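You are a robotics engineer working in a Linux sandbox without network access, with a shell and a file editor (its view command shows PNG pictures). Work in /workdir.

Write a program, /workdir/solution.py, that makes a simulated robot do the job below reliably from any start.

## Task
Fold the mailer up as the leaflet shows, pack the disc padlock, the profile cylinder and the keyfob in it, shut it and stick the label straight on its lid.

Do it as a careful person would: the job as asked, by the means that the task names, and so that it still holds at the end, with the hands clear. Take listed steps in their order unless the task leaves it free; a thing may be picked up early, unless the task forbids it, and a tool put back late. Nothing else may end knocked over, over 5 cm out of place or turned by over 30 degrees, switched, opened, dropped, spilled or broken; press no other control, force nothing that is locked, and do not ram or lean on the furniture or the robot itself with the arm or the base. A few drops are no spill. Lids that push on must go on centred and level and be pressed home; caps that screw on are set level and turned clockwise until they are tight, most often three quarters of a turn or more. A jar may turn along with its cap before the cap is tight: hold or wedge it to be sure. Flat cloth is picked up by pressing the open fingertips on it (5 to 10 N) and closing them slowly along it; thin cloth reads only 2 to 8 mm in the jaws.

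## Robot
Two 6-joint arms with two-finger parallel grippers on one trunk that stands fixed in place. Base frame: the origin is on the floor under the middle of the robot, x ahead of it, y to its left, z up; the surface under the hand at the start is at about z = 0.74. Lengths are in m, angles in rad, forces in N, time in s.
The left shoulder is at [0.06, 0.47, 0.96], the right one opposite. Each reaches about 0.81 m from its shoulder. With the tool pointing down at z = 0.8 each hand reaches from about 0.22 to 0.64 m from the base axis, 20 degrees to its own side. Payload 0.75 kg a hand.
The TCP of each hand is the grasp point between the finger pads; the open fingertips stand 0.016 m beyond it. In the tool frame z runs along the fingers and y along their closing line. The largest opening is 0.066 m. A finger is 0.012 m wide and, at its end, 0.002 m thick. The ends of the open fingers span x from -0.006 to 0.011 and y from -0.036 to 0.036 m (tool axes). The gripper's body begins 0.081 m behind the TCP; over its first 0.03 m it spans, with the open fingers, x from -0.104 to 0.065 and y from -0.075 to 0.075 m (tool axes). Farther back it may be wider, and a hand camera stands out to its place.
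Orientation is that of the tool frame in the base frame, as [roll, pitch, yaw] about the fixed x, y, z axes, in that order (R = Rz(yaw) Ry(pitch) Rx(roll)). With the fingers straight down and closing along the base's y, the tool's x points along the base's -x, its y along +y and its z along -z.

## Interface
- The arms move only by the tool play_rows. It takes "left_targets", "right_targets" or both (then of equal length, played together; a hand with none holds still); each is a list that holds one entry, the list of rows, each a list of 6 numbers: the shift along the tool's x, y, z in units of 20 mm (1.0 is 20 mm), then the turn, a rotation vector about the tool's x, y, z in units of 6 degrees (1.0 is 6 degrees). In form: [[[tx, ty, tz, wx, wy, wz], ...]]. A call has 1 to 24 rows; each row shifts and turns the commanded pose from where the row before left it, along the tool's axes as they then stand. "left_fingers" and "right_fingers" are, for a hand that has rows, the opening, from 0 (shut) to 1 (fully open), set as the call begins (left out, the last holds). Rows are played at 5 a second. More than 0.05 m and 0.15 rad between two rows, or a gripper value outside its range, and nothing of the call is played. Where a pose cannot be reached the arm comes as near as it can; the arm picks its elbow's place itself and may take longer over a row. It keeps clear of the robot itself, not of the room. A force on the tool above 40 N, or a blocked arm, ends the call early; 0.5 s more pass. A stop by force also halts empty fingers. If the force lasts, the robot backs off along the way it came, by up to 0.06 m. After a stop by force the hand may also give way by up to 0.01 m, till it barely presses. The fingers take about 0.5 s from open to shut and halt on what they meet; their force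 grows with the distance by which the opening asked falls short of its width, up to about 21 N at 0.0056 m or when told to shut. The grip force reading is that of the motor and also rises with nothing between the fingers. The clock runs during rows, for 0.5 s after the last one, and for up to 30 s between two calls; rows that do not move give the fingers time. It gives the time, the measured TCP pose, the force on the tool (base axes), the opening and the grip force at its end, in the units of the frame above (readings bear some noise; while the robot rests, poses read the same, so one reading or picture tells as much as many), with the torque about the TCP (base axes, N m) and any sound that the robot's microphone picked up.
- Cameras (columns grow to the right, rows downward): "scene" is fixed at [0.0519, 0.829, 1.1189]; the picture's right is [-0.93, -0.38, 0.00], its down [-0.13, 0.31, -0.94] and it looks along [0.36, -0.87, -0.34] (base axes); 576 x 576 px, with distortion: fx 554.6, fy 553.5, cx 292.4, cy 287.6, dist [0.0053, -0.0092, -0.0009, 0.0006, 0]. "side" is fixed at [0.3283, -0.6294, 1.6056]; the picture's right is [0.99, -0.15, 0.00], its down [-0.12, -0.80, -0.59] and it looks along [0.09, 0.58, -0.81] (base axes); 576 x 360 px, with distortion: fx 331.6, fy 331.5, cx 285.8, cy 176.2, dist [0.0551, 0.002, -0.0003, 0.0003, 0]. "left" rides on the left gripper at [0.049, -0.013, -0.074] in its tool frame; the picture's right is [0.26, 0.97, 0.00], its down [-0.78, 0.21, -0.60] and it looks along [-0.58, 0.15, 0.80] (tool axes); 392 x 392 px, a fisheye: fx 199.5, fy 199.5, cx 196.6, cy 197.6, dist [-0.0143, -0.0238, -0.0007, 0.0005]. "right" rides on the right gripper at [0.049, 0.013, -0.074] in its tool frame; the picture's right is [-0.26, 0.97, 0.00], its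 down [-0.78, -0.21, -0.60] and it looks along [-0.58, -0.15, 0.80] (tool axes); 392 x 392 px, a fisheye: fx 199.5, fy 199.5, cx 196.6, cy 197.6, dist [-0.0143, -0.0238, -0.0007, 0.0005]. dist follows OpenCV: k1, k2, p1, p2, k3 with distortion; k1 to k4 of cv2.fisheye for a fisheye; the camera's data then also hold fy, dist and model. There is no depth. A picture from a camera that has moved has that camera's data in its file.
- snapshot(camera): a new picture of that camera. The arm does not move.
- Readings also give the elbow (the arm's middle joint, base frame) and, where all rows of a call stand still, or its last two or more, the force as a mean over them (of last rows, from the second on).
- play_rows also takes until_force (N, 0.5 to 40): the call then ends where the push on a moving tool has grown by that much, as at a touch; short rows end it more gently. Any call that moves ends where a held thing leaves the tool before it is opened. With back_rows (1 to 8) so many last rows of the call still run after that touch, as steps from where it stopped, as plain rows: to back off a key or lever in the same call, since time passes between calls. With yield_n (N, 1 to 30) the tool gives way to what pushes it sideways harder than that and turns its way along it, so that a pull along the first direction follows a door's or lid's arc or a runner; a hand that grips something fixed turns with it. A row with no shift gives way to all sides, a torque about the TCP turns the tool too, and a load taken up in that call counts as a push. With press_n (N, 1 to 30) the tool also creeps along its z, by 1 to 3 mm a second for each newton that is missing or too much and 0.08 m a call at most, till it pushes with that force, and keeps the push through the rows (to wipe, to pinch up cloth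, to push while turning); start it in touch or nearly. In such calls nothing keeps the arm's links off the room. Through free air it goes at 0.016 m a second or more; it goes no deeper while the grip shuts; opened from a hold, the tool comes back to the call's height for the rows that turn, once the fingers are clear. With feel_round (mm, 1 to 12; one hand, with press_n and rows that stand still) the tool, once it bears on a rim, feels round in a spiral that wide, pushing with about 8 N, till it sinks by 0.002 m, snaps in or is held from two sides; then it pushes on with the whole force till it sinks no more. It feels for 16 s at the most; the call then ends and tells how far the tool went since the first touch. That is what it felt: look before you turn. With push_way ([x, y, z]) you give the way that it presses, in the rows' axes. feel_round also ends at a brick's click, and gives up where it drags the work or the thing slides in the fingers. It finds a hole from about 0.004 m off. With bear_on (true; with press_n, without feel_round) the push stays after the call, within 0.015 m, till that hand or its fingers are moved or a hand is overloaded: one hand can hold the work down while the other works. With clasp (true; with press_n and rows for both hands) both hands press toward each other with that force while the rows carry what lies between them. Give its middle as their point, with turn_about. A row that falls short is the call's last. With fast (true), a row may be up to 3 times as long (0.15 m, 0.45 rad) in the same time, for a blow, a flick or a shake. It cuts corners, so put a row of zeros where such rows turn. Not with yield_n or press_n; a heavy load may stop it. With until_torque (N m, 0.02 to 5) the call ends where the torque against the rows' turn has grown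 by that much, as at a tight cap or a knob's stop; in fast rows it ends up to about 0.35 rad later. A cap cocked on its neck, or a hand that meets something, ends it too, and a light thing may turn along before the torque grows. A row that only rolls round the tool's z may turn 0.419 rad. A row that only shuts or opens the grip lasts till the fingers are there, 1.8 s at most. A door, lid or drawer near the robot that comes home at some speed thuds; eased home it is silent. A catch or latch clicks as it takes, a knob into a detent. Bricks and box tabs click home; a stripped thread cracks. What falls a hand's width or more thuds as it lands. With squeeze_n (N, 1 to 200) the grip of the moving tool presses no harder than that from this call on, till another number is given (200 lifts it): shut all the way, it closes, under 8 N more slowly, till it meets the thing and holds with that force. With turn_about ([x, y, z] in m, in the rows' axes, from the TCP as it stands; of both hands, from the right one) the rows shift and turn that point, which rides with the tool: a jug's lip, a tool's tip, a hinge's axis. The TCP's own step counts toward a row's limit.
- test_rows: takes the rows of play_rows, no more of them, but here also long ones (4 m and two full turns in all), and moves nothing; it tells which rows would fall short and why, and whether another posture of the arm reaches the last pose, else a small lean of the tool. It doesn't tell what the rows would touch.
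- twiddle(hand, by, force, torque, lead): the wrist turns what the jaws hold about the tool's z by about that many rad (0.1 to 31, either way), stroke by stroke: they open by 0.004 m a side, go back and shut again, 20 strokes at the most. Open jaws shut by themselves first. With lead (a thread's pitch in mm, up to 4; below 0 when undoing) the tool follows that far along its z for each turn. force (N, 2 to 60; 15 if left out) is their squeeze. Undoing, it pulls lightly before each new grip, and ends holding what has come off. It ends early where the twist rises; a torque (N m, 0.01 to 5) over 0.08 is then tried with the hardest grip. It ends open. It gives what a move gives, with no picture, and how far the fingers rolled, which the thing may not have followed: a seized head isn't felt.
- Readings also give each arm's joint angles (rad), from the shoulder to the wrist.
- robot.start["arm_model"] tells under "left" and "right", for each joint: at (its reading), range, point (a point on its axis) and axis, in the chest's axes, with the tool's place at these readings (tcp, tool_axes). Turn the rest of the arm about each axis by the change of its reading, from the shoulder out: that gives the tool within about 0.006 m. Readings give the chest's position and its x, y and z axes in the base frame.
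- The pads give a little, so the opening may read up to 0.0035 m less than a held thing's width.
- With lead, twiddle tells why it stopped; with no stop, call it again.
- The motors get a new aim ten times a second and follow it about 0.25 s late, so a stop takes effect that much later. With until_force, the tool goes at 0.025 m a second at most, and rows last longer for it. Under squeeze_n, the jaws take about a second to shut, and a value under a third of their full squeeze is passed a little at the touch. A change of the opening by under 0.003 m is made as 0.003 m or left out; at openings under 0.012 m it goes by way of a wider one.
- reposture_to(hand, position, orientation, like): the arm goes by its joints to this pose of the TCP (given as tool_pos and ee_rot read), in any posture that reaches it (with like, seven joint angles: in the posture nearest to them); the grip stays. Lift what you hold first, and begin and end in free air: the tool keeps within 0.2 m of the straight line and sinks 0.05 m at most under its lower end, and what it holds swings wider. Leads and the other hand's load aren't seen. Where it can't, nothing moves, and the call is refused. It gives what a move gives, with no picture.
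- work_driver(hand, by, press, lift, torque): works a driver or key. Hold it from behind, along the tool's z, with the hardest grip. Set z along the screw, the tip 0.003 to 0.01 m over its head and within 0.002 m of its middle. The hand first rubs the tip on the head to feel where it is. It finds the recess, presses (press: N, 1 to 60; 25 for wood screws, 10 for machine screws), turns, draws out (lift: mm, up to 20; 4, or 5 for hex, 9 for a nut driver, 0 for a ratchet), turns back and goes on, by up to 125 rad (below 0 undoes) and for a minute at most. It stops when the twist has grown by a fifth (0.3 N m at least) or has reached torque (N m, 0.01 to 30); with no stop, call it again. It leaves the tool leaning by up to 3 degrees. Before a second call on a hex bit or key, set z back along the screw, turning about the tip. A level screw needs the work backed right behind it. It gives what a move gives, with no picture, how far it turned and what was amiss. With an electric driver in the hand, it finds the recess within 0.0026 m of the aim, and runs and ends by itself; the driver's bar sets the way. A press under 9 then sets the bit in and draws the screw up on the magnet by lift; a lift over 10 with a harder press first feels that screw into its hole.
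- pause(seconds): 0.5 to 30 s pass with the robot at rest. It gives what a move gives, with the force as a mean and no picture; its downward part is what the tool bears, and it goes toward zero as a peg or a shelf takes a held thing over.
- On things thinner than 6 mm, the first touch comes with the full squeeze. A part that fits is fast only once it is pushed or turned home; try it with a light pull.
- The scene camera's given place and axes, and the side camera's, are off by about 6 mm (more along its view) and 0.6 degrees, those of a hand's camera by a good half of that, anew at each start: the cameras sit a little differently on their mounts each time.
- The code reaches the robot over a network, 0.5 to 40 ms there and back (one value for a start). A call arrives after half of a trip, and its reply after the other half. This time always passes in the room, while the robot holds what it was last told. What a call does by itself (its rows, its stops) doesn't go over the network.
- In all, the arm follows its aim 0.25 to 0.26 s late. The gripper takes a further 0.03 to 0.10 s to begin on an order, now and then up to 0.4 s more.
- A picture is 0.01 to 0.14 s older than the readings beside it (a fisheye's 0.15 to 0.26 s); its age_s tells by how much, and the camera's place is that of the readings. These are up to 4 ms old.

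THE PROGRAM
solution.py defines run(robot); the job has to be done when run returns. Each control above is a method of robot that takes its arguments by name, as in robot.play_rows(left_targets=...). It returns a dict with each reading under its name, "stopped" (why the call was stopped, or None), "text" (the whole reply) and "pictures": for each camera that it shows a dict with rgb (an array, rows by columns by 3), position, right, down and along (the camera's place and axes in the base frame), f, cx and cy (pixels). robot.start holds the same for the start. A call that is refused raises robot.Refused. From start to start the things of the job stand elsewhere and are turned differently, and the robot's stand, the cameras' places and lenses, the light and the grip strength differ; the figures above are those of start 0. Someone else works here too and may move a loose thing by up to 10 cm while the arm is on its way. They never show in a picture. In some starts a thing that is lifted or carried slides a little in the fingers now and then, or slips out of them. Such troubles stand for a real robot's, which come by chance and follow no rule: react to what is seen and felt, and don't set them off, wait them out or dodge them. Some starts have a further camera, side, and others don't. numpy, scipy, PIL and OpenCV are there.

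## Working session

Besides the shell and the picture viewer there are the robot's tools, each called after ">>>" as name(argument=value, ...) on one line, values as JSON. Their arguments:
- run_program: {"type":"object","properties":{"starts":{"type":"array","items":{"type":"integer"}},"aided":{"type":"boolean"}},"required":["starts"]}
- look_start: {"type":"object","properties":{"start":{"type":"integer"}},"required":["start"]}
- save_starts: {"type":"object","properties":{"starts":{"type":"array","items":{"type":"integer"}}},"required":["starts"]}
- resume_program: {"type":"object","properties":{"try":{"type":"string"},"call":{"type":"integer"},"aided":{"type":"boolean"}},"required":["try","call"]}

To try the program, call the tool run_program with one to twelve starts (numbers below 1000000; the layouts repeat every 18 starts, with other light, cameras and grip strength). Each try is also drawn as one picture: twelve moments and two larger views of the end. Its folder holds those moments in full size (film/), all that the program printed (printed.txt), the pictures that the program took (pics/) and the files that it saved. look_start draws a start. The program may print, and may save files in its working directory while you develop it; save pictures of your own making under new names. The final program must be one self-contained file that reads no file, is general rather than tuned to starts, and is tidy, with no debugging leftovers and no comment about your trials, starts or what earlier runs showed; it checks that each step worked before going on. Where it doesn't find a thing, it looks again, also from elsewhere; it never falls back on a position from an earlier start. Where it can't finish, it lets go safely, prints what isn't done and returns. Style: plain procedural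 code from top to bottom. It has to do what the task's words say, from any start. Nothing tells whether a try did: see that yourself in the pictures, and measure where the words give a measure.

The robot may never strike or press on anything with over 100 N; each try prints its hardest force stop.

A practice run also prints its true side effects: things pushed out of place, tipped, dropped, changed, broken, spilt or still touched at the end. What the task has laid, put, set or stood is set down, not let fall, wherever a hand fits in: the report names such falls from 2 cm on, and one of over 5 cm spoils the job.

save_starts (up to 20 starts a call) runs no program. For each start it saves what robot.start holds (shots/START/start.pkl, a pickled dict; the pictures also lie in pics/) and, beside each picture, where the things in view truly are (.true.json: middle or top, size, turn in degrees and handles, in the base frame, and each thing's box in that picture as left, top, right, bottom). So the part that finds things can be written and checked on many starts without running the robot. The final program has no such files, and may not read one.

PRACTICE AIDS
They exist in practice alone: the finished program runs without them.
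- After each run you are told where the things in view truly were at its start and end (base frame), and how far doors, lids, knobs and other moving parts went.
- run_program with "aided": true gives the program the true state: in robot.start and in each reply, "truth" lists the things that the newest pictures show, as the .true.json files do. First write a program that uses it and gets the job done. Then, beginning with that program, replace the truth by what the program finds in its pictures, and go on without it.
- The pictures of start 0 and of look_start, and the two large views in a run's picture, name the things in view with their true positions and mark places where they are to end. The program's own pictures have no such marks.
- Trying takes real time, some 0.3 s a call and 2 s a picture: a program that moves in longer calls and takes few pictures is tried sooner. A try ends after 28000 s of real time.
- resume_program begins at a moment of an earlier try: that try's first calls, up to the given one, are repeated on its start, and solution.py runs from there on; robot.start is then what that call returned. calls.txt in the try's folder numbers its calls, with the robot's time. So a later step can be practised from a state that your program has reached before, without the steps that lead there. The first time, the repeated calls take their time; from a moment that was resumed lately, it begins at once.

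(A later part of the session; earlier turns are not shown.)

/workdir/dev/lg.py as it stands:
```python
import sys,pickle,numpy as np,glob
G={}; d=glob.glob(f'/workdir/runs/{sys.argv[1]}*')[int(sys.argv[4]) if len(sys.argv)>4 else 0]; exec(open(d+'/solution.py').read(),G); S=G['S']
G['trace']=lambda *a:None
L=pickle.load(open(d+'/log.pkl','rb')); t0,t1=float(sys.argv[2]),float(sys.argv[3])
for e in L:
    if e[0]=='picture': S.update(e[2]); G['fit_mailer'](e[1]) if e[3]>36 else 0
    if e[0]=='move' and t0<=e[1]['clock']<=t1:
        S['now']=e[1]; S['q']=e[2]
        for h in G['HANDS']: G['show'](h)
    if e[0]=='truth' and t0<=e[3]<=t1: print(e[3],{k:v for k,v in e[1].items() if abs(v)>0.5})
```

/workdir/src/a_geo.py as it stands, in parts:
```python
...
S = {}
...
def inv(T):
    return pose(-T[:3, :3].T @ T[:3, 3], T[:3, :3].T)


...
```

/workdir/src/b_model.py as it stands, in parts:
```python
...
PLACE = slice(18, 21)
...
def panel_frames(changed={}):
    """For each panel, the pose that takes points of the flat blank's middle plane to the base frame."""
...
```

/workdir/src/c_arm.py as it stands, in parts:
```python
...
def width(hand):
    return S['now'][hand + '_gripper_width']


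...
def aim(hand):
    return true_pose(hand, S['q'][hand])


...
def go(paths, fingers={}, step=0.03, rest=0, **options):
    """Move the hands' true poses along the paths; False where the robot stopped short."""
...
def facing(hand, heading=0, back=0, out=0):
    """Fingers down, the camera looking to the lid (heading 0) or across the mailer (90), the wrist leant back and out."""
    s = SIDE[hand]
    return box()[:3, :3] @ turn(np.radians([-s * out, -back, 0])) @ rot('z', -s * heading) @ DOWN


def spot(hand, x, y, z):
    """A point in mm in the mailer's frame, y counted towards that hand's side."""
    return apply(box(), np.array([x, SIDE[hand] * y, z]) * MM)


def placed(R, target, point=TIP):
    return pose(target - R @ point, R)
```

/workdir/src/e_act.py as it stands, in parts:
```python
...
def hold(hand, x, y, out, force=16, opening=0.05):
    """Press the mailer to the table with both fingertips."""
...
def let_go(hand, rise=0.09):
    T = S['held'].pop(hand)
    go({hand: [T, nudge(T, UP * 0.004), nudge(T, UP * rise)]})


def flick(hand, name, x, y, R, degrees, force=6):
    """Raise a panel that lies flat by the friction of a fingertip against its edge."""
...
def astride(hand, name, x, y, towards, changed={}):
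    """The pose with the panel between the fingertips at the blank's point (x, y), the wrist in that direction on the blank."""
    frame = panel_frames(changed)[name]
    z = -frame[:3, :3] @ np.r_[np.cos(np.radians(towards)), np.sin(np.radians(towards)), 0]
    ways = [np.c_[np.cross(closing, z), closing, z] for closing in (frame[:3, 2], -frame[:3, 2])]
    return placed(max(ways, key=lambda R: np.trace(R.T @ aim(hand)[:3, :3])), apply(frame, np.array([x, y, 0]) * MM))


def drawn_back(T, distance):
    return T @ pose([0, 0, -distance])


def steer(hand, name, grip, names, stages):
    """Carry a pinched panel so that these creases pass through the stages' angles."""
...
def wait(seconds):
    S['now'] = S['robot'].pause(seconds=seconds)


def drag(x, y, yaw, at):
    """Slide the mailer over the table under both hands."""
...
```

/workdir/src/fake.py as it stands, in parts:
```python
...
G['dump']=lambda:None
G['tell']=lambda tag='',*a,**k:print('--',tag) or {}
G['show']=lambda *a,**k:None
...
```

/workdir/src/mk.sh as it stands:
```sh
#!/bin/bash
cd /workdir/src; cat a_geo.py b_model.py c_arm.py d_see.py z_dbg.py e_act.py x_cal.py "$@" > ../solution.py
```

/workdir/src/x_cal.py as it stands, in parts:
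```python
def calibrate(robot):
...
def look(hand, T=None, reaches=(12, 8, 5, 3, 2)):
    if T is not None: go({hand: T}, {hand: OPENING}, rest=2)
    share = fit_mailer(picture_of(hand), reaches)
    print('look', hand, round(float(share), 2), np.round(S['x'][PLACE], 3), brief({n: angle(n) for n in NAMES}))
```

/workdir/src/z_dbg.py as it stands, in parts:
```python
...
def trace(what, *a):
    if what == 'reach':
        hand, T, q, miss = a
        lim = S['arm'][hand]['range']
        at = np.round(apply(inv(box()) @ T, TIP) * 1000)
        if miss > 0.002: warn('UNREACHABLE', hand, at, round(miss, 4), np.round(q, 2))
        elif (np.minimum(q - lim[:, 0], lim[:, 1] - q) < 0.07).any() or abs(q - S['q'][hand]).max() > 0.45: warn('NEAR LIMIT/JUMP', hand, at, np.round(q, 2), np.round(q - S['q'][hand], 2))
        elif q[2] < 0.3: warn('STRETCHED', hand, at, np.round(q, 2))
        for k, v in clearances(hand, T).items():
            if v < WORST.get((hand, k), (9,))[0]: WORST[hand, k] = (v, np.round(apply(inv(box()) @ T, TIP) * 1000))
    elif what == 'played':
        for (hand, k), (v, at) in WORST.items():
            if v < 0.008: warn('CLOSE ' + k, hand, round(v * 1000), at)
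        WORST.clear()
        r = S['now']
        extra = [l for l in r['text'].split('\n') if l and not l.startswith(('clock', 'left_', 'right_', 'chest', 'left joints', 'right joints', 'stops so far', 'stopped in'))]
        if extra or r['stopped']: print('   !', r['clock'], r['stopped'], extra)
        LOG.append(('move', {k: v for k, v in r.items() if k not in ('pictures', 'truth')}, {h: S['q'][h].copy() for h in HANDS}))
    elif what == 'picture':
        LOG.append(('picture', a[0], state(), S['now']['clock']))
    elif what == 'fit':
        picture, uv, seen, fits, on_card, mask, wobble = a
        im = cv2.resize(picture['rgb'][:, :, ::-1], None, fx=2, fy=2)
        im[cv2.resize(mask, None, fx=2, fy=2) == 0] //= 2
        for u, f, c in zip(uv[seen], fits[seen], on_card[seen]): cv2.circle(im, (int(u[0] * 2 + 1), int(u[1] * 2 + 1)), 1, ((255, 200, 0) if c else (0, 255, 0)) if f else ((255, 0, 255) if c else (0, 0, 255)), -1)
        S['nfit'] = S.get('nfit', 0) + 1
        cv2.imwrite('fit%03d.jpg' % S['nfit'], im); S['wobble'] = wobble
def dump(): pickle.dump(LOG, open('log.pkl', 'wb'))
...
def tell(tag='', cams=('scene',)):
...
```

>>> run_program(starts=[12], aided=true)

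```text
start 12: the program ran to its end; ended at 129 s after 75 calls; force stops 1, the hardest at 40 N; side effects: none; picture: runs/021_start12/film.png
truly, at the start (base frame, m): mailer middle [0.336, 0.004, 0.741], turned -64.0 degrees; disc padlock middle [0.687, 0.405, 0.749], turned -6.0 degrees; mailer inside top [0.34, 0.006, 0.743], turned -64.0 degrees; profile cylinder middle [0.541, 0.304, 0.748], turned 146.0 degrees; keyfob middle [0.681, 0.216, 0.748], turned 13.0 degrees; label middle [0.5, -0.33, 0.815], turned -95.0 degrees; mailer right outer wall middle [0.396, -0.119, 0.741], turned to 0.0 degrees (shut 90.0, open 0.0); mailer front wall middle [0.251, -0.038, 0.741], turned to 0.0 degrees (shut 90.0, open 0.0); mailer left lid wing middle [0.454, 0.192, 0.741], turned to 0.0 degrees (shut 90.0, open 0.0); mailer back wall middle [0.422, 0.046, 0.741], turned to -0.0 degrees (shut 90.0, open 0.0); mailer right front ear middle [0.308, -0.152, 0.741], turned to -0.0 degrees (shut 90.0, open 0.0); mailer right wall top middle [0.412, -0.152, 0.741], turned to 0.0 degrees (shut 90.0, open 0.0); mailer right back ear middle [0.476, -0.07, 0.741], turned to 0.0 degrees (shut 90.0, open 0.0); mailer left back ear middle [0.364, 0.159, 0.741], turned to 0.0 degrees (shut 90.0, open 0.0); mailer right inner wall middle [0.428, -0.185, 0.741], turned to 0.0 degrees (shut 90.0, open 0.0); mailer left outer wall middle [0.276, 0.127, 0.741], turned to 0.0 degrees (shut 90.0, open 0.0)
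truly, at the end (base frame, m): mailer middle [0.272, 0.004, 0.742], turned -81.0 degrees; disc padlock middle [0.687, 0.405, 0.749], turned -6.0 degrees; mailer inside top [0.276, 0.005, 0.743], turned -81.0 degrees; profile cylinder middle [0.541, 0.304, 0.748], turned 146.0 degrees; keyfob middle [0.681, 0.216, 0.748], turned 13.0 degrees; label middle [0.5, -0.33, 0.815], turned -95.0 degrees; mailer right outer wall middle [0.295, -0.131, 0.742], turned to 0.1 degrees (shut 90.0, open 0.0); mailer right wall top middle [0.301, -0.167, 0.742], turned to 1.1 degrees (shut 90.0, open 0.0); mailer right inner wall middle [0.307, -0.203, 0.742], turned to 0.1 degrees (shut 90.0, open 0.0); mailer right back ear middle [0.376, -0.108, 0.765], turned to 0.8 degrees (shut 90.0, open 0.0); mailer left lid wing middle [0.396, 0.142, 0.838], turned to 19.7 degrees (shut 90.0, open 0.0); mailer right front ear middle [0.201, -0.137, 0.742], turned to 1.3 degrees (shut 90.0, open 0.0); mailer left back ear middle [0.334, 0.144, 0.764], turned to 0.0 degrees (shut 90.0, open 0.0); mailer right lid wing middle [0.44, -0.087, 0.833], turned to 0.1 degrees (shut 90.0, open 0.0); mailer back wall middle [0.356, 0.018, 0.765], turned to 45.2 degrees (shut 90.0, open 0.0); mailer front wall middle [0.179, -0.012, 0.741], turned to -0.0 degrees (shut 90.0, open 0.0)
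truly, parts that move: mailer right outer wall turns from 90 (shut) to 0 (open) degrees: 0 at the start, -0.3 to 2.1 on the way, 0.1 at the end; mailer front wall turns from 90 (shut) to 0 (open) degrees: 0 at the start, 0 to 0 on the way, -0 at the end; mailer left lid wing turns from 90 (shut) to 0 (open) degrees: 0 at the start, 0 to 90 on the way, 19.7 at the end; mailer back wall turns from 90 (shut) to 0 (open) degrees: -0 at the start, -0 to 74.4 on the way, 45.2 at the end; mailer right front ear turns from 90 (shut) to 0 (open) degrees: -0 at the start, -0 to 1.6 on the way, 1.3 at the end; mailer right wall top turns from 90 (shut) to 0 (open) degrees: 0 at the start, 0 to 1.9 on the way, 1.1 at the end; mailer right back ear turns from 90 (shut) to 0 (open) degrees: 0 at the start, 0 to 0.8 on the way, 0.8 at the end; mailer left back ear turns from 90 (shut) to 0 (open) degrees: 0 at the start, 0 to 0 on the way, 0 at the end
left [1.0, 0.97, 0.9, 0.98]
right [0.99, 0.99, 0.95, 0.97]
dragged t45 (7 -9 4 tilt 0) 
look left 0.96 [0.306 0.017 0.048] 
look right 0.97 [0.307 0.018 0.049] 
looked t53 (-4 2 0 tilt 0) 
   edge [-1.8  0.2]
flicked t70 (-4 2 0 tilt 0) LW=90
released t71 (-4 2 0 tilt 0) LW=44
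pinched t83 (-4 1 0 tilt 0) LW=50
0.0018
88 t86 (-8 3 2 tilt 0) back=74 LW=16
45 t94 (-7 2 1 tilt 0) back=40 LW=26
free t96 (-7 1 1 tilt 0) back=40 LW=25
(90, -20, 15) t102 (-11 1 2 tilt 0) lid=-2 LW=15
(120, -40, 10) t104 (-14 2 3 tilt 0) LW=11
(140, -55, 10) t106 (-14 2 3 tilt 0) lid=-2 LW=12
   106.0 NEAR LIMIT/JUMP left [ -2. 120.  68.] [ 0.61  0.58  2.48  2.34  1.22 -3.01] [ 0.01  0.02  0.01  0.02  0.02 -0.03]
   ! 107.4 stopped in row 4 (left hand): the force on the tool passed its limit at 40 N (the readings are from after the stop); the commanded pose is now the measured one []
(158, -70, 10) t107 (-15 2 3 tilt 0) LW=11
top t107 (-15 2 3 tilt 0) LW=11
held t123 (-16 2 4 tilt 0) LW=11
   123.0 NEAR LIMIT/JUMP left [ 18. 123.  86.] [ 0.56  0.55  2.47  2.33  1.23 -3.  ] [ 0.03  0.02  0.01 -0.01 -0.03  0.03]
back t126 (-35 -14 7 tilt 4) back=55 lid=3 LW=2 ROW=2 RWT=2 RFE=2
released t129 (-35 -14 6 tilt 0) back=45 LW=20
```

View /workdir/runs/021_start12/film.png

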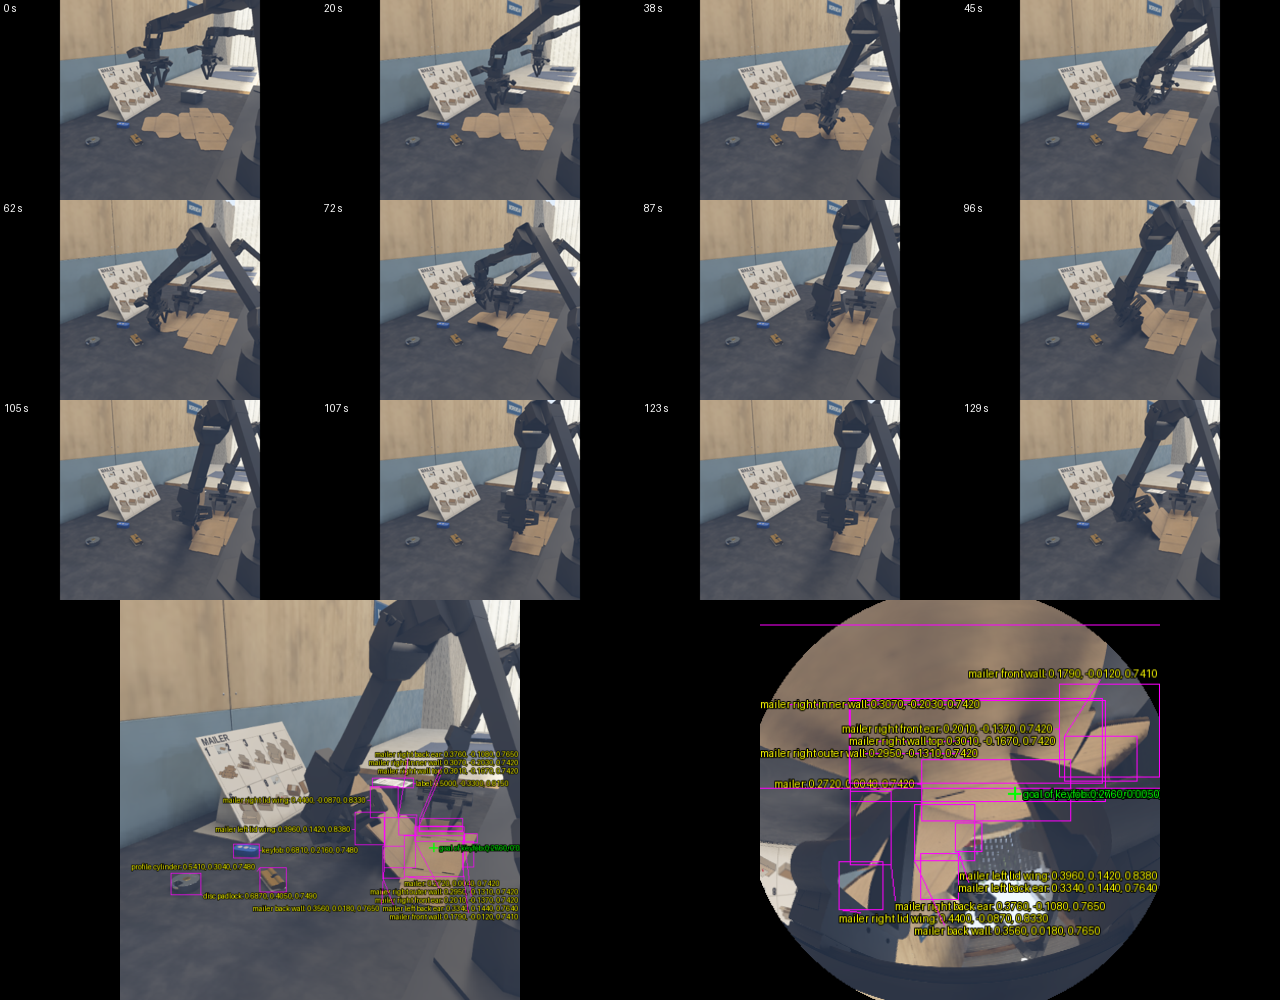

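```bash
cd /workdir; ls runs/021_start12/pics runs/021_start12/film; python3 dev/lg.py 021 82 108 | grep -v '^ r'
```

```text
runs/021_start12/film:
00_0s.png
01_20s.png
02_38s.png
03_45s.png
04_62s.png
05_72s.png
06_87s.png
07_96s.png
08_105s.png
09_107s.png
10_123s.png
11_129s.png

runs/021_start12/pics:
000_left.json
000_left.png
000_right.json
000_right.png
000_scene.json
000_scene.png
000_side.json
000_side.png
003_left.json
003_left.png
004_right.json
004_right.png
008_left.json
008_left.png
010_left.json
010_left.png
013_left.json
013_left.png
015_left.json
015_left.png
019_right.json
019_right.png
022_right.json
022_right.png
024_right.json
024_right.png
027_right.json
027_right.png
035_scene.json
035_scene.png
037_left.json
037_left.png
040_right.json
040_right.png
041_scene.json
041_scene.png
049_scene.json
049_scene.png
051_scene.json
051_scene.png
059_scene.json
059_scene.png
061_scene.json
061_scene.png
062_side.json
062_side.png
066_scene.json
066_scene.png
068_scene.json
068_scene.png
073_scene.json
073_scene.png
075_scene.json
075_scene.png
077_scene.json
077_scene.png
079_scene.json
079_scene.png
080_scene.json
080_scene.png
081_side.json
081_side.png
084_scene.json
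084_scene.png
086_scene.json
086_scene.png
089_scene.json
089_scene.png
 l t 83.0 tip [164.4 109.8  25.1] real-aim [-0.6 -0.2  2.2] [-0.2 -0.2 -0. ] F [-12.4, 5.1, 5.1] w 0.0018
83.0 {'left wing': 49.7}
 l t 86.8 tip [ 75.6 124.9 102.7] real-aim [ 7.5  6.1 -2.7] [ 0.5 -0.   1.1] F [4.7, -0.6, 0.2] w 0.0019
86.8 {'left wing': 16.0, 'back': 74.3, 'lid': -0.8}
 l t 94.7 tip [127.2 121.2  77.5] real-aim [-2.2  3.7 -3.9] [0.2 0.5 0.3] F [-8.5, 5.8, 3.3] w 0.0018
94.7 {'left wing': 25.6, 'back': 40.1}
 l t 96.3 tip [127.2 119.6  78.4] real-aim [-2.   2.1 -2.9] [ 0.2  0.3 -0. ] F [-5.4, 3.2, 1.7] w 0.0018
96.3 {'left wing': 25.4, 'back': 40.2}
 l t 98.3 tip [127.4 119.1  78.6] real-aim [-1.8  1.6 -2.7] [ 0.2  0.2 -0.1] F [-5.2, 2.0, 1.6] w 0.0018
 l t 100.5 tip [127.3 118.9  78.5] real-aim [-1.9  1.4 -2.9] [ 0.2  0.1 -0.1] F [-4.3, 2.1, 1.5] w 0.0018
 l t 102.7 tip [ 74.6 123.2 103.5] real-aim [ 7.   4.5 -1.7] [ 0.4 -0.4  0.9] F [8.6, -1.7, -8.9] w 0.0019
102.7 {'right wall top': 0.7, 'left wing': 14.9, 'right front ear': 0.8, 'lid': -2.0}
 l t 104.5 tip [ 50.6 125.7 104.3] real-aim [19.9  7.3  7.7] [-1.1 -1.8  2.7] F [7.9, 3.4, 11.0] w 0.0019
104.5 {'right wall top': 0.7, 'left wing': 11.0, 'right front ear': 0.8, 'lid': -1.4}
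 l t 106.0 tip [ 36.8 125.1 103.7] real-aim [26.6  7.2 21.5] [-2.9 -4.2  3.2] F [4.6, 9.4, 28.4] w 0.0022
106.0 {'right wall top': 0.7, 'left wing': 11.5, 'right front ear': 0.8, 'lid': -1.9}
 l t 107.4 tip [ 35.6 125.6 103.3] real-aim [38.   8.4 38.8] [-4.2 -5.   3.4] F [-1.1, -0.1, -0.9] w 0.0019
107.4 {'right wall top': 0.7, 'left wing': 11.3, 'right front ear': 0.8}
107.4 {'right wall top': 0.7, 'left wing': 11.3, 'right front ear': 0.8}
```

```bash
cd /workdir/src; cat > x9.py <<'E'
def run(robot):
    calibrate(robot)
    for _ in range(3):
        drag(0.305, 0.03, 0, (95, 125))
        look('left', placed(facing('left', 90, 0, 10), spot('left', 130, 150, 150)), (25, 15, 8, 5, 3, 2))
        look('right', placed(facing('right', 90, 0, 10), spot('right', 100, 150, 110))); tell('looked')
        if (abs(S['x'][PLACE] - [0.305, 0.03, 0]) < [0.01, 0.015, 0.09]).all(): break
    hold('right', 165, 50, 35)
    flick('left', 'left wing', 200, 150.6, facing('left', 0, 0, 18), 90); tell('released')
    let_go('right')
    hold('right', -20, 60, 30)
    go({'left': [placed(facing('left', 90, 0, 20), spot('left', 190, 160, 90)), placed(facing('left', 180, -10, 35), spot('left', 200, 160, 85))]}, {'left': 0.034})
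    T = astride('left', 'left wing', 195, 125, 75, {'left wing': 50})
    go({'left': [drawn_back(T, 0.05), T]}, step=0.015)
    go({'left': T}, {'left': 0}, rest=3); tell('pinched'); print(width('left'))
    grip = inv(panel_frames({'left wing': 50})['left wing']) @ T
    names = ('back', 'left wing')
    steer('left', 'left wing', grip, names, [(0, 50), (40, 35), (88, 15)]); tell('88', ('scene', 'side')); wait(3)
    steer('left', 'left wing', grip, names, [(88, 15), (48, 25)]); tell('45')
    let_go('right'); tell('free')
    hold('right', -10, 168, 42)
    last = (48, 25)
    for stage in [(90, 10), (120, -5), (150, -15)]:
        steer('left', 'left wing', grip, names, [last, stage]); last = stage; tell(str(stage), ('scene', 'side'))
    wait(15); tell('held', ('scene', 'side'))
    steer('left', 'left wing', grip, names, [last, (120, -5), (88, 15)]); tell('back')
    go({'left': aim('left')}, {'left': 0.04}, rest=2); go({'left': drawn_back(aim('left'), 0.07)}); tell('released', ('scene', 'side'))
    dump()
E
sed -i 's/if v < 0.008: warn/if v < (0.024 if k == "table" else 0.008): warn/' z_dbg.py
./mk.sh x9.py; python3 fake.py 12
```

```text
left [1.0, 1.0, 1.0, 1.0]
right [1.0, 1.0, 1.0, 1.0]
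look left 1.0 [ 0.302  0.032 -0.065] 
look right 1.0 [ 0.302  0.032 -0.065] 
-- looked
   51.7 CLOSE table right 17 [151. -59. -23.]
   edge [-38.  -1.]
-- flicked
-- released
   71.4 NEAR LIMIT/JUMP left [200. 160.  85.] [ 0.34  0.75  1.3   0.69  1.17 -3.05] [-0.01  0.02 -0.02  0.01  0.03 -0.1 ]
   71.4 UNREACHABLE left [200. 160.  85.] 0.0108 [ 0.33  0.77  1.27  0.69  1.21 -3.05]
   78.4 UNREACHABLE left [204. 152.  74.] 0.0098 [ 0.33  0.85  1.18  0.73  1.27 -3.05]
   80.1 UNREACHABLE left [195. 114.  27.] 0.0099 [ 0.39  0.99  1.09  0.79  1.24 -3.05]
-- pinched
0.0
   81.6 UNREACHABLE left [194. 114.  31.] 0.0108 [ 0.39  0.96  1.15  0.8   1.2  -3.05]
-- 88
   88.7 UNREACHABLE left [ 59. 126. 128.] 0.0103 [ 0.4   0.44  2.33  2.04  1.13 -3.05]
-- 45
-- free
   101.8 CLOSE table right 21 [ -14. -181.  -12.]
   101.8 UNREACHABLE left [140. 125. 105.] 0.0109 [ 0.35  0.55  1.92  1.58  0.93 -3.05]
-- (90, 10)
   107.1 UNREACHABLE left [ 57. 127. 128.] 0.0111 [ 0.37  0.46  2.29  1.93  1.16 -3.05]
   107.1 NEAR LIMIT/JUMP left [ 26. 125. 130.] [0.37 0.47 2.34 1.89 1.21 0.06] [ 0.01 -0.02  0.01 -0.04 -0.02  3.11]
-- (120, -5)
-- (150, -15)
-- held
-- back
-- released
calls 48 time 140.8
```

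```bash
cd /workdir/src; sed -i "s/facing('left', 90, 0, 20), spot('left', 190, 160, 90)), placed(facing('left', 180, -10, 35)/facing('left', -90, 0, 35), spot('left', 190, 160, 110)), placed(facing('left', -180, -10, 40)/" x9.py
sed -i "s/G\['tell'\]=lambda tag='',\*a,\*\*k:print('--',tag) or {}/G['tell']=lambda tag='',*a,**k:print('--',tag,np.round(S['q']['left'],2),np.round(S['q']['right'],2)) or {}/" fake.py
./mk.sh x9.py; python3 fake.py 12
```

```text
left [1.0, 1.0, 1.0, 1.0]
right [1.0, 1.0, 1.0, 1.0]
look left 1.0 [ 0.302  0.032 -0.065] 
look right 1.0 [ 0.302  0.032 -0.065] 
-- looked [ 0.6   0.44  1.47  0.16  1.14 -1.1 ] [ 0.76  0.47  1.58  0.14  0.97 -0.82]
   51.7 CLOSE table right 17 [151. -59. -23.]
   edge [-38.  -1.]
-- flicked [0.63 0.9  0.99 0.3  1.12 0.44] [ 0.69  0.93  1.33  0.76  0.65 -1.38]
-- released [0.62 0.85 0.95 0.29 1.19 0.47] [ 0.69  0.93  1.33  0.76  0.65 -1.38]
   71.4 NEAR LIMIT/JUMP left [200. 160.  85.] [0.31 0.77 1.3  0.79 1.2  3.03] [-0.    0.01 -0.    0.01  0.01  0.1 ]
   78.4 NEAR LIMIT/JUMP left [204. 152.  74.] [0.32 0.85 1.2  0.77 1.26 3.04] [ 0.01  0.08 -0.11 -0.02  0.06  0.  ]
   80.1 NEAR LIMIT/JUMP left [195. 113.  27.] [0.39 0.99 1.09 0.79 1.24 3.03] [0. 0. 0. 0. 0. 0.]
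-- pinched [0.39 0.99 1.09 0.79 1.24 3.03] [ 1.02  0.64  1.89  0.9   0.31 -1.32]
0.0
-- 88 [0.4  0.43 2.33 2.03 1.11 0.39] [ 1.02  0.64  1.89  0.9   0.31 -1.32]
-- 45 [0.35 0.56 1.92 1.57 0.94 1.53] [ 1.02  0.64  1.89  0.9   0.31 -1.32]
-- free [0.35 0.56 1.92 1.57 0.94 1.53] [ 1.02  0.4   1.85  0.53  0.48 -0.91]
   95.7 CLOSE table right 21 [ -14. -181.  -12.]
-- (90, 10) [0.37 0.46 2.28 1.92 1.15 0.39] [ 0.75  0.52  2.34  2.03  0.48 -2.71]
-- (120, -5) [ 0.39  0.47  2.39  1.87  1.21 -0.27] [ 0.75  0.52  2.34  2.03  0.48 -2.71]
-- (150, -15) [ 0.5   0.53  2.54  2.09  1.19 -1.04] [ 0.75  0.52  2.34  2.03  0.48 -2.71]
-- held [ 0.5   0.53  2.54  2.09  1.19 -1.04] [ 0.75  0.52  2.34  2.03  0.48 -2.71]
-- back [0.4  0.43 2.33 2.03 1.11 0.39] [ 0.75  0.52  2.34  2.03  0.48 -2.71]
-- released [0.18 0.32 2.45 1.81 1.19 0.41] [ 0.75  0.52  2.34  2.03  0.48 -2.71]
calls 45 time 121.3
```

```bash
cd /workdir/src; sed -i "s/195, 125, 75, {'left wing': 50}/195, 125, 88, {'left wing': 50}/; s/facing('left', -180, -10, 40)/facing('left', -170, 0, 40)/" x9.py; ./mk.sh x9.py; python3 fake.py 12 | cut -c1-70 | tail -n +9
```

```text
-- released [0.62 0.85 0.95 0.29 1.19 0.47] [ 0.69  0.93  1.33  0.76  
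-- pinched [0.41 0.83 1.41 0.9  0.9  2.89] [ 1.02  0.64  1.89  0.9   0
0.0
-- 88 [0.38 0.6  2.31 2.13 1.41 0.22] [ 1.02  0.64  1.89  0.9   0.31 -
-- 45 [0.36 0.59 2.05 1.96 1.01 1.18] [ 1.02  0.64  1.89  0.9   0.31 -
-- free [0.36 0.59 2.05 1.96 1.01 1.18] [ 1.02  0.4   1.85  0.53  0.48
   95.3 CLOSE table right 21 [ -14. -181.  -12.]
-- (90, 10) [0.35 0.62 2.26 2.01 1.42 0.23] [ 0.75  0.52  2.34  2.03  
   99.1 CLOSE table left 21 [ 16. 125. 127.]
-- (120, -5) [ 0.35  0.65  2.28  1.77  1.45 -0.31] [ 0.75  0.52  2.34 
   100.8 CLOSE table left 21 [-50. 124.  76.]
-- (150, -15) [ 0.41  0.65  2.39  1.79  1.3  -0.93] [ 0.75  0.52  2.34
-- held [ 0.41  0.65  2.39  1.79  1.3  -0.93] [ 0.75  0.52  2.34  2.03
   118.7 CLOSE table left 20 [ 16. 125. 127.]
-- back [0.38 0.6  2.31 2.13 1.41 0.22] [ 0.75  0.52  2.34  2.03  0.48
-- released [0.15 0.57 2.43 1.91 1.48 0.17] [ 0.75  0.52  2.34  2.03  
calls 45 time 120.9
```

>>> run_program(starts=[12], aided=true)

```text
start 12: the program ran to its end; ended at 132 s after 76 calls; force stops 0; side effects: order box right side is still touched; picture: runs/022_start12/film.png
truly, at the start (base frame, m): mailer middle [0.336, 0.004, 0.741], turned -64.0 degrees; disc padlock middle [0.687, 0.405, 0.749], turned -6.0 degrees; mailer inside top [0.34, 0.006, 0.743], turned -64.0 degrees; profile cylinder middle [0.541, 0.304, 0.748], turned 146.0 degrees; keyfob middle [0.681, 0.216, 0.748], turned 13.0 degrees; label middle [0.5, -0.33, 0.815], turned -95.0 degrees; mailer right outer wall middle [0.396, -0.119, 0.741], turned to 0.0 degrees (shut 90.0, open 0.0); mailer front wall middle [0.251, -0.038, 0.741], turned to 0.0 degrees (shut 90.0, open 0.0); mailer left lid wing middle [0.454, 0.192, 0.741], turned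 to 0.0 degrees (shut 90.0, open 0.0); mailer back wall middle [0.422, 0.046, 0.741], turned to -0.0 degrees (shut 90.0, open 0.0); mailer right front ear middle [0.308, -0.152, 0.741], turned to -0.0 degrees (shut 90.0, open 0.0); mailer right wall top middle [0.412, -0.152, 0.741], turned to 0.0 degrees (shut 90.0, open 0.0); mailer right back ear middle [0.476, -0.07, 0.741], turned to 0.0 degrees (shut 90.0, open 0.0); mailer left back ear middle [0.364, 0.159, 0.741], turned to 0.0 degrees (shut 90.0, open 0.0); mailer right inner wall middle [0.428, -0.185, 0.741], turned to 0.0 degrees (shut 90.0, open 0.0); mailer left outer wall middle [0.276, 0.127, 0.741], turned to 0.0 degrees (shut 90.0, open 0.0)
truly, at the end (base frame, m): mailer middle [0.307, 0.022, 0.742], turned -87.0 degrees; disc padlock middle [0.687, 0.405, 0.749], turned -6.0 degrees; mailer inside top [0.31, 0.022, 0.743], turned -87.0 degrees; profile cylinder middle [0.541, 0.304, 0.748], turned 146.0 degrees; keyfob middle [0.681, 0.216, 0.748], turned 13.0 degrees; label middle [0.5, -0.33, 0.815], turned -95.0 degrees; mailer right wall top middle [0.315, -0.152, 0.741], turned to 0.7 degrees (shut 90.0, open 0.0); mailer right outer wall middle [0.313, -0.115, 0.741], turned to -0.1 degrees (shut 90.0, open 0.0); mailer right inner wall middle [0.316, -0.188, 0.742], turned to -0.0 degrees (shut 90.0, open 0.0); mailer right back ear middle [0.381, -0.102, 0.773], turned to -8.1 degrees (shut 90.0, open 0.0); mailer left lid wing middle [0.368, 0.141, 0.869], turned to 11.5 degrees (shut 90.0, open 0.0); mailer right front ear middle [0.219, -0.11, 0.742], turned to 0.4 degrees (shut 90.0, open 0.0); mailer left back ear middle [0.369, 0.152, 0.773], turned to -8.1 degrees (shut 90.0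, open 0.0); mailer left inner wall middle [0.297, 0.232, 0.742], turned to -0.0 degrees (shut 90.0, open 0.0); mailer left wall top middle [0.298, 0.196, 0.742], turned to 0.0 degrees (shut 90.0, open 0.0); mailer right lid wing middle [0.384, -0.092, 0.869], turned to 0.1 degrees (shut 90.0, open 0.0)
truly, parts that move: mailer right outer wall turns from 90 (shut) to 0 (open) degrees: 0 at the start, -0.2 to 0 on the way, -0.1 at the end; mailer front wall turns from 90 (shut) to 0 (open) degrees: 0 at the start, 0 to 0 on the way, 0 at the end; mailer left lid wing turns from 90 (shut) to 0 (open) degrees: 0 at the start, -12.9 to 88.6 on the way, 11.5 at the end; mailer back wall turns from 90 (shut) to 0 (open) degrees: -0 at the start, -0 to 81.5 on the way, 45.4 at the end; mailer right front ear turns from 90 (shut) to 0 (open) degrees: -0 at the start, -0 to 0.4 on the way, 0.4 at the end; mailer right wall top turns from 90 (shut) to 0 (open) degrees: 0 at the start, 0 to 0.7 on the way, 0.7 at the end; mailer right back ear turns from 90 (shut) to 0 (open) degrees: 0 at the start, -20.2 to 0 on the way, -8.1 at the end; mailer left back ear turns from 90 (shut) to 0 (open) degrees: 0 at the start, -20.2 to 0 on the way, -8.1 at the end
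left [1.0, 0.98, 0.9, 0.98]
right [1.0, 0.99, 0.95, 0.97]
look left 0.96 [0.311 0.019 0.034] 
look right 0.96 [0.312 0.02  0.036] 
looked t53 (-4 2 1 tilt 0) 
   58.2 CLOSE table right 15 [150. -57. -25.]
   edge [-1.7  0.2]
flicked t71 (-4 2 0 tilt 0) LW=89
released t72 (-4 2 0 tilt 0) LW=43
pinched t89 (-4 1 0 tilt 0) LW=49
0.0018
88 t93 (-6 2 1 tilt 0) back=81 lid=9 LW=15
45 t98 (-6 2 1 tilt 0) back=46 LW=25
free t100 (-6 2 1 tilt 0) back=46 LW=25
   104.5 CLOSE table right 20 [ -14. -177.  -11.]
(90, 10) t106 (-6 2 1 tilt 0) lid=8 LW=11
   108.5 CLOSE table left 21 [ 16. 125. 127.]
(120, -5) t108 (-6 2 1 tilt 0) LW=-4
   110.4 CLOSE table left 21 [-50. 124.  76.]
(150, -15) t110 (-6 2 1 tilt 0) LBE=-4 LW=-11 RBE=-5
held t126 (-6 2 1 tilt 0) LBE=-20 LW=-13 RBE=-20
   129.1 CLOSE table left 20 [ 16. 125. 127.]
back t129 (-6 2 1 tilt 0) lid=2 LBE=-8 LW=14 RBE=-8
released t132 (-5 2 1 tilt 0) LBE=-8 LW=12 RBE=-8
```

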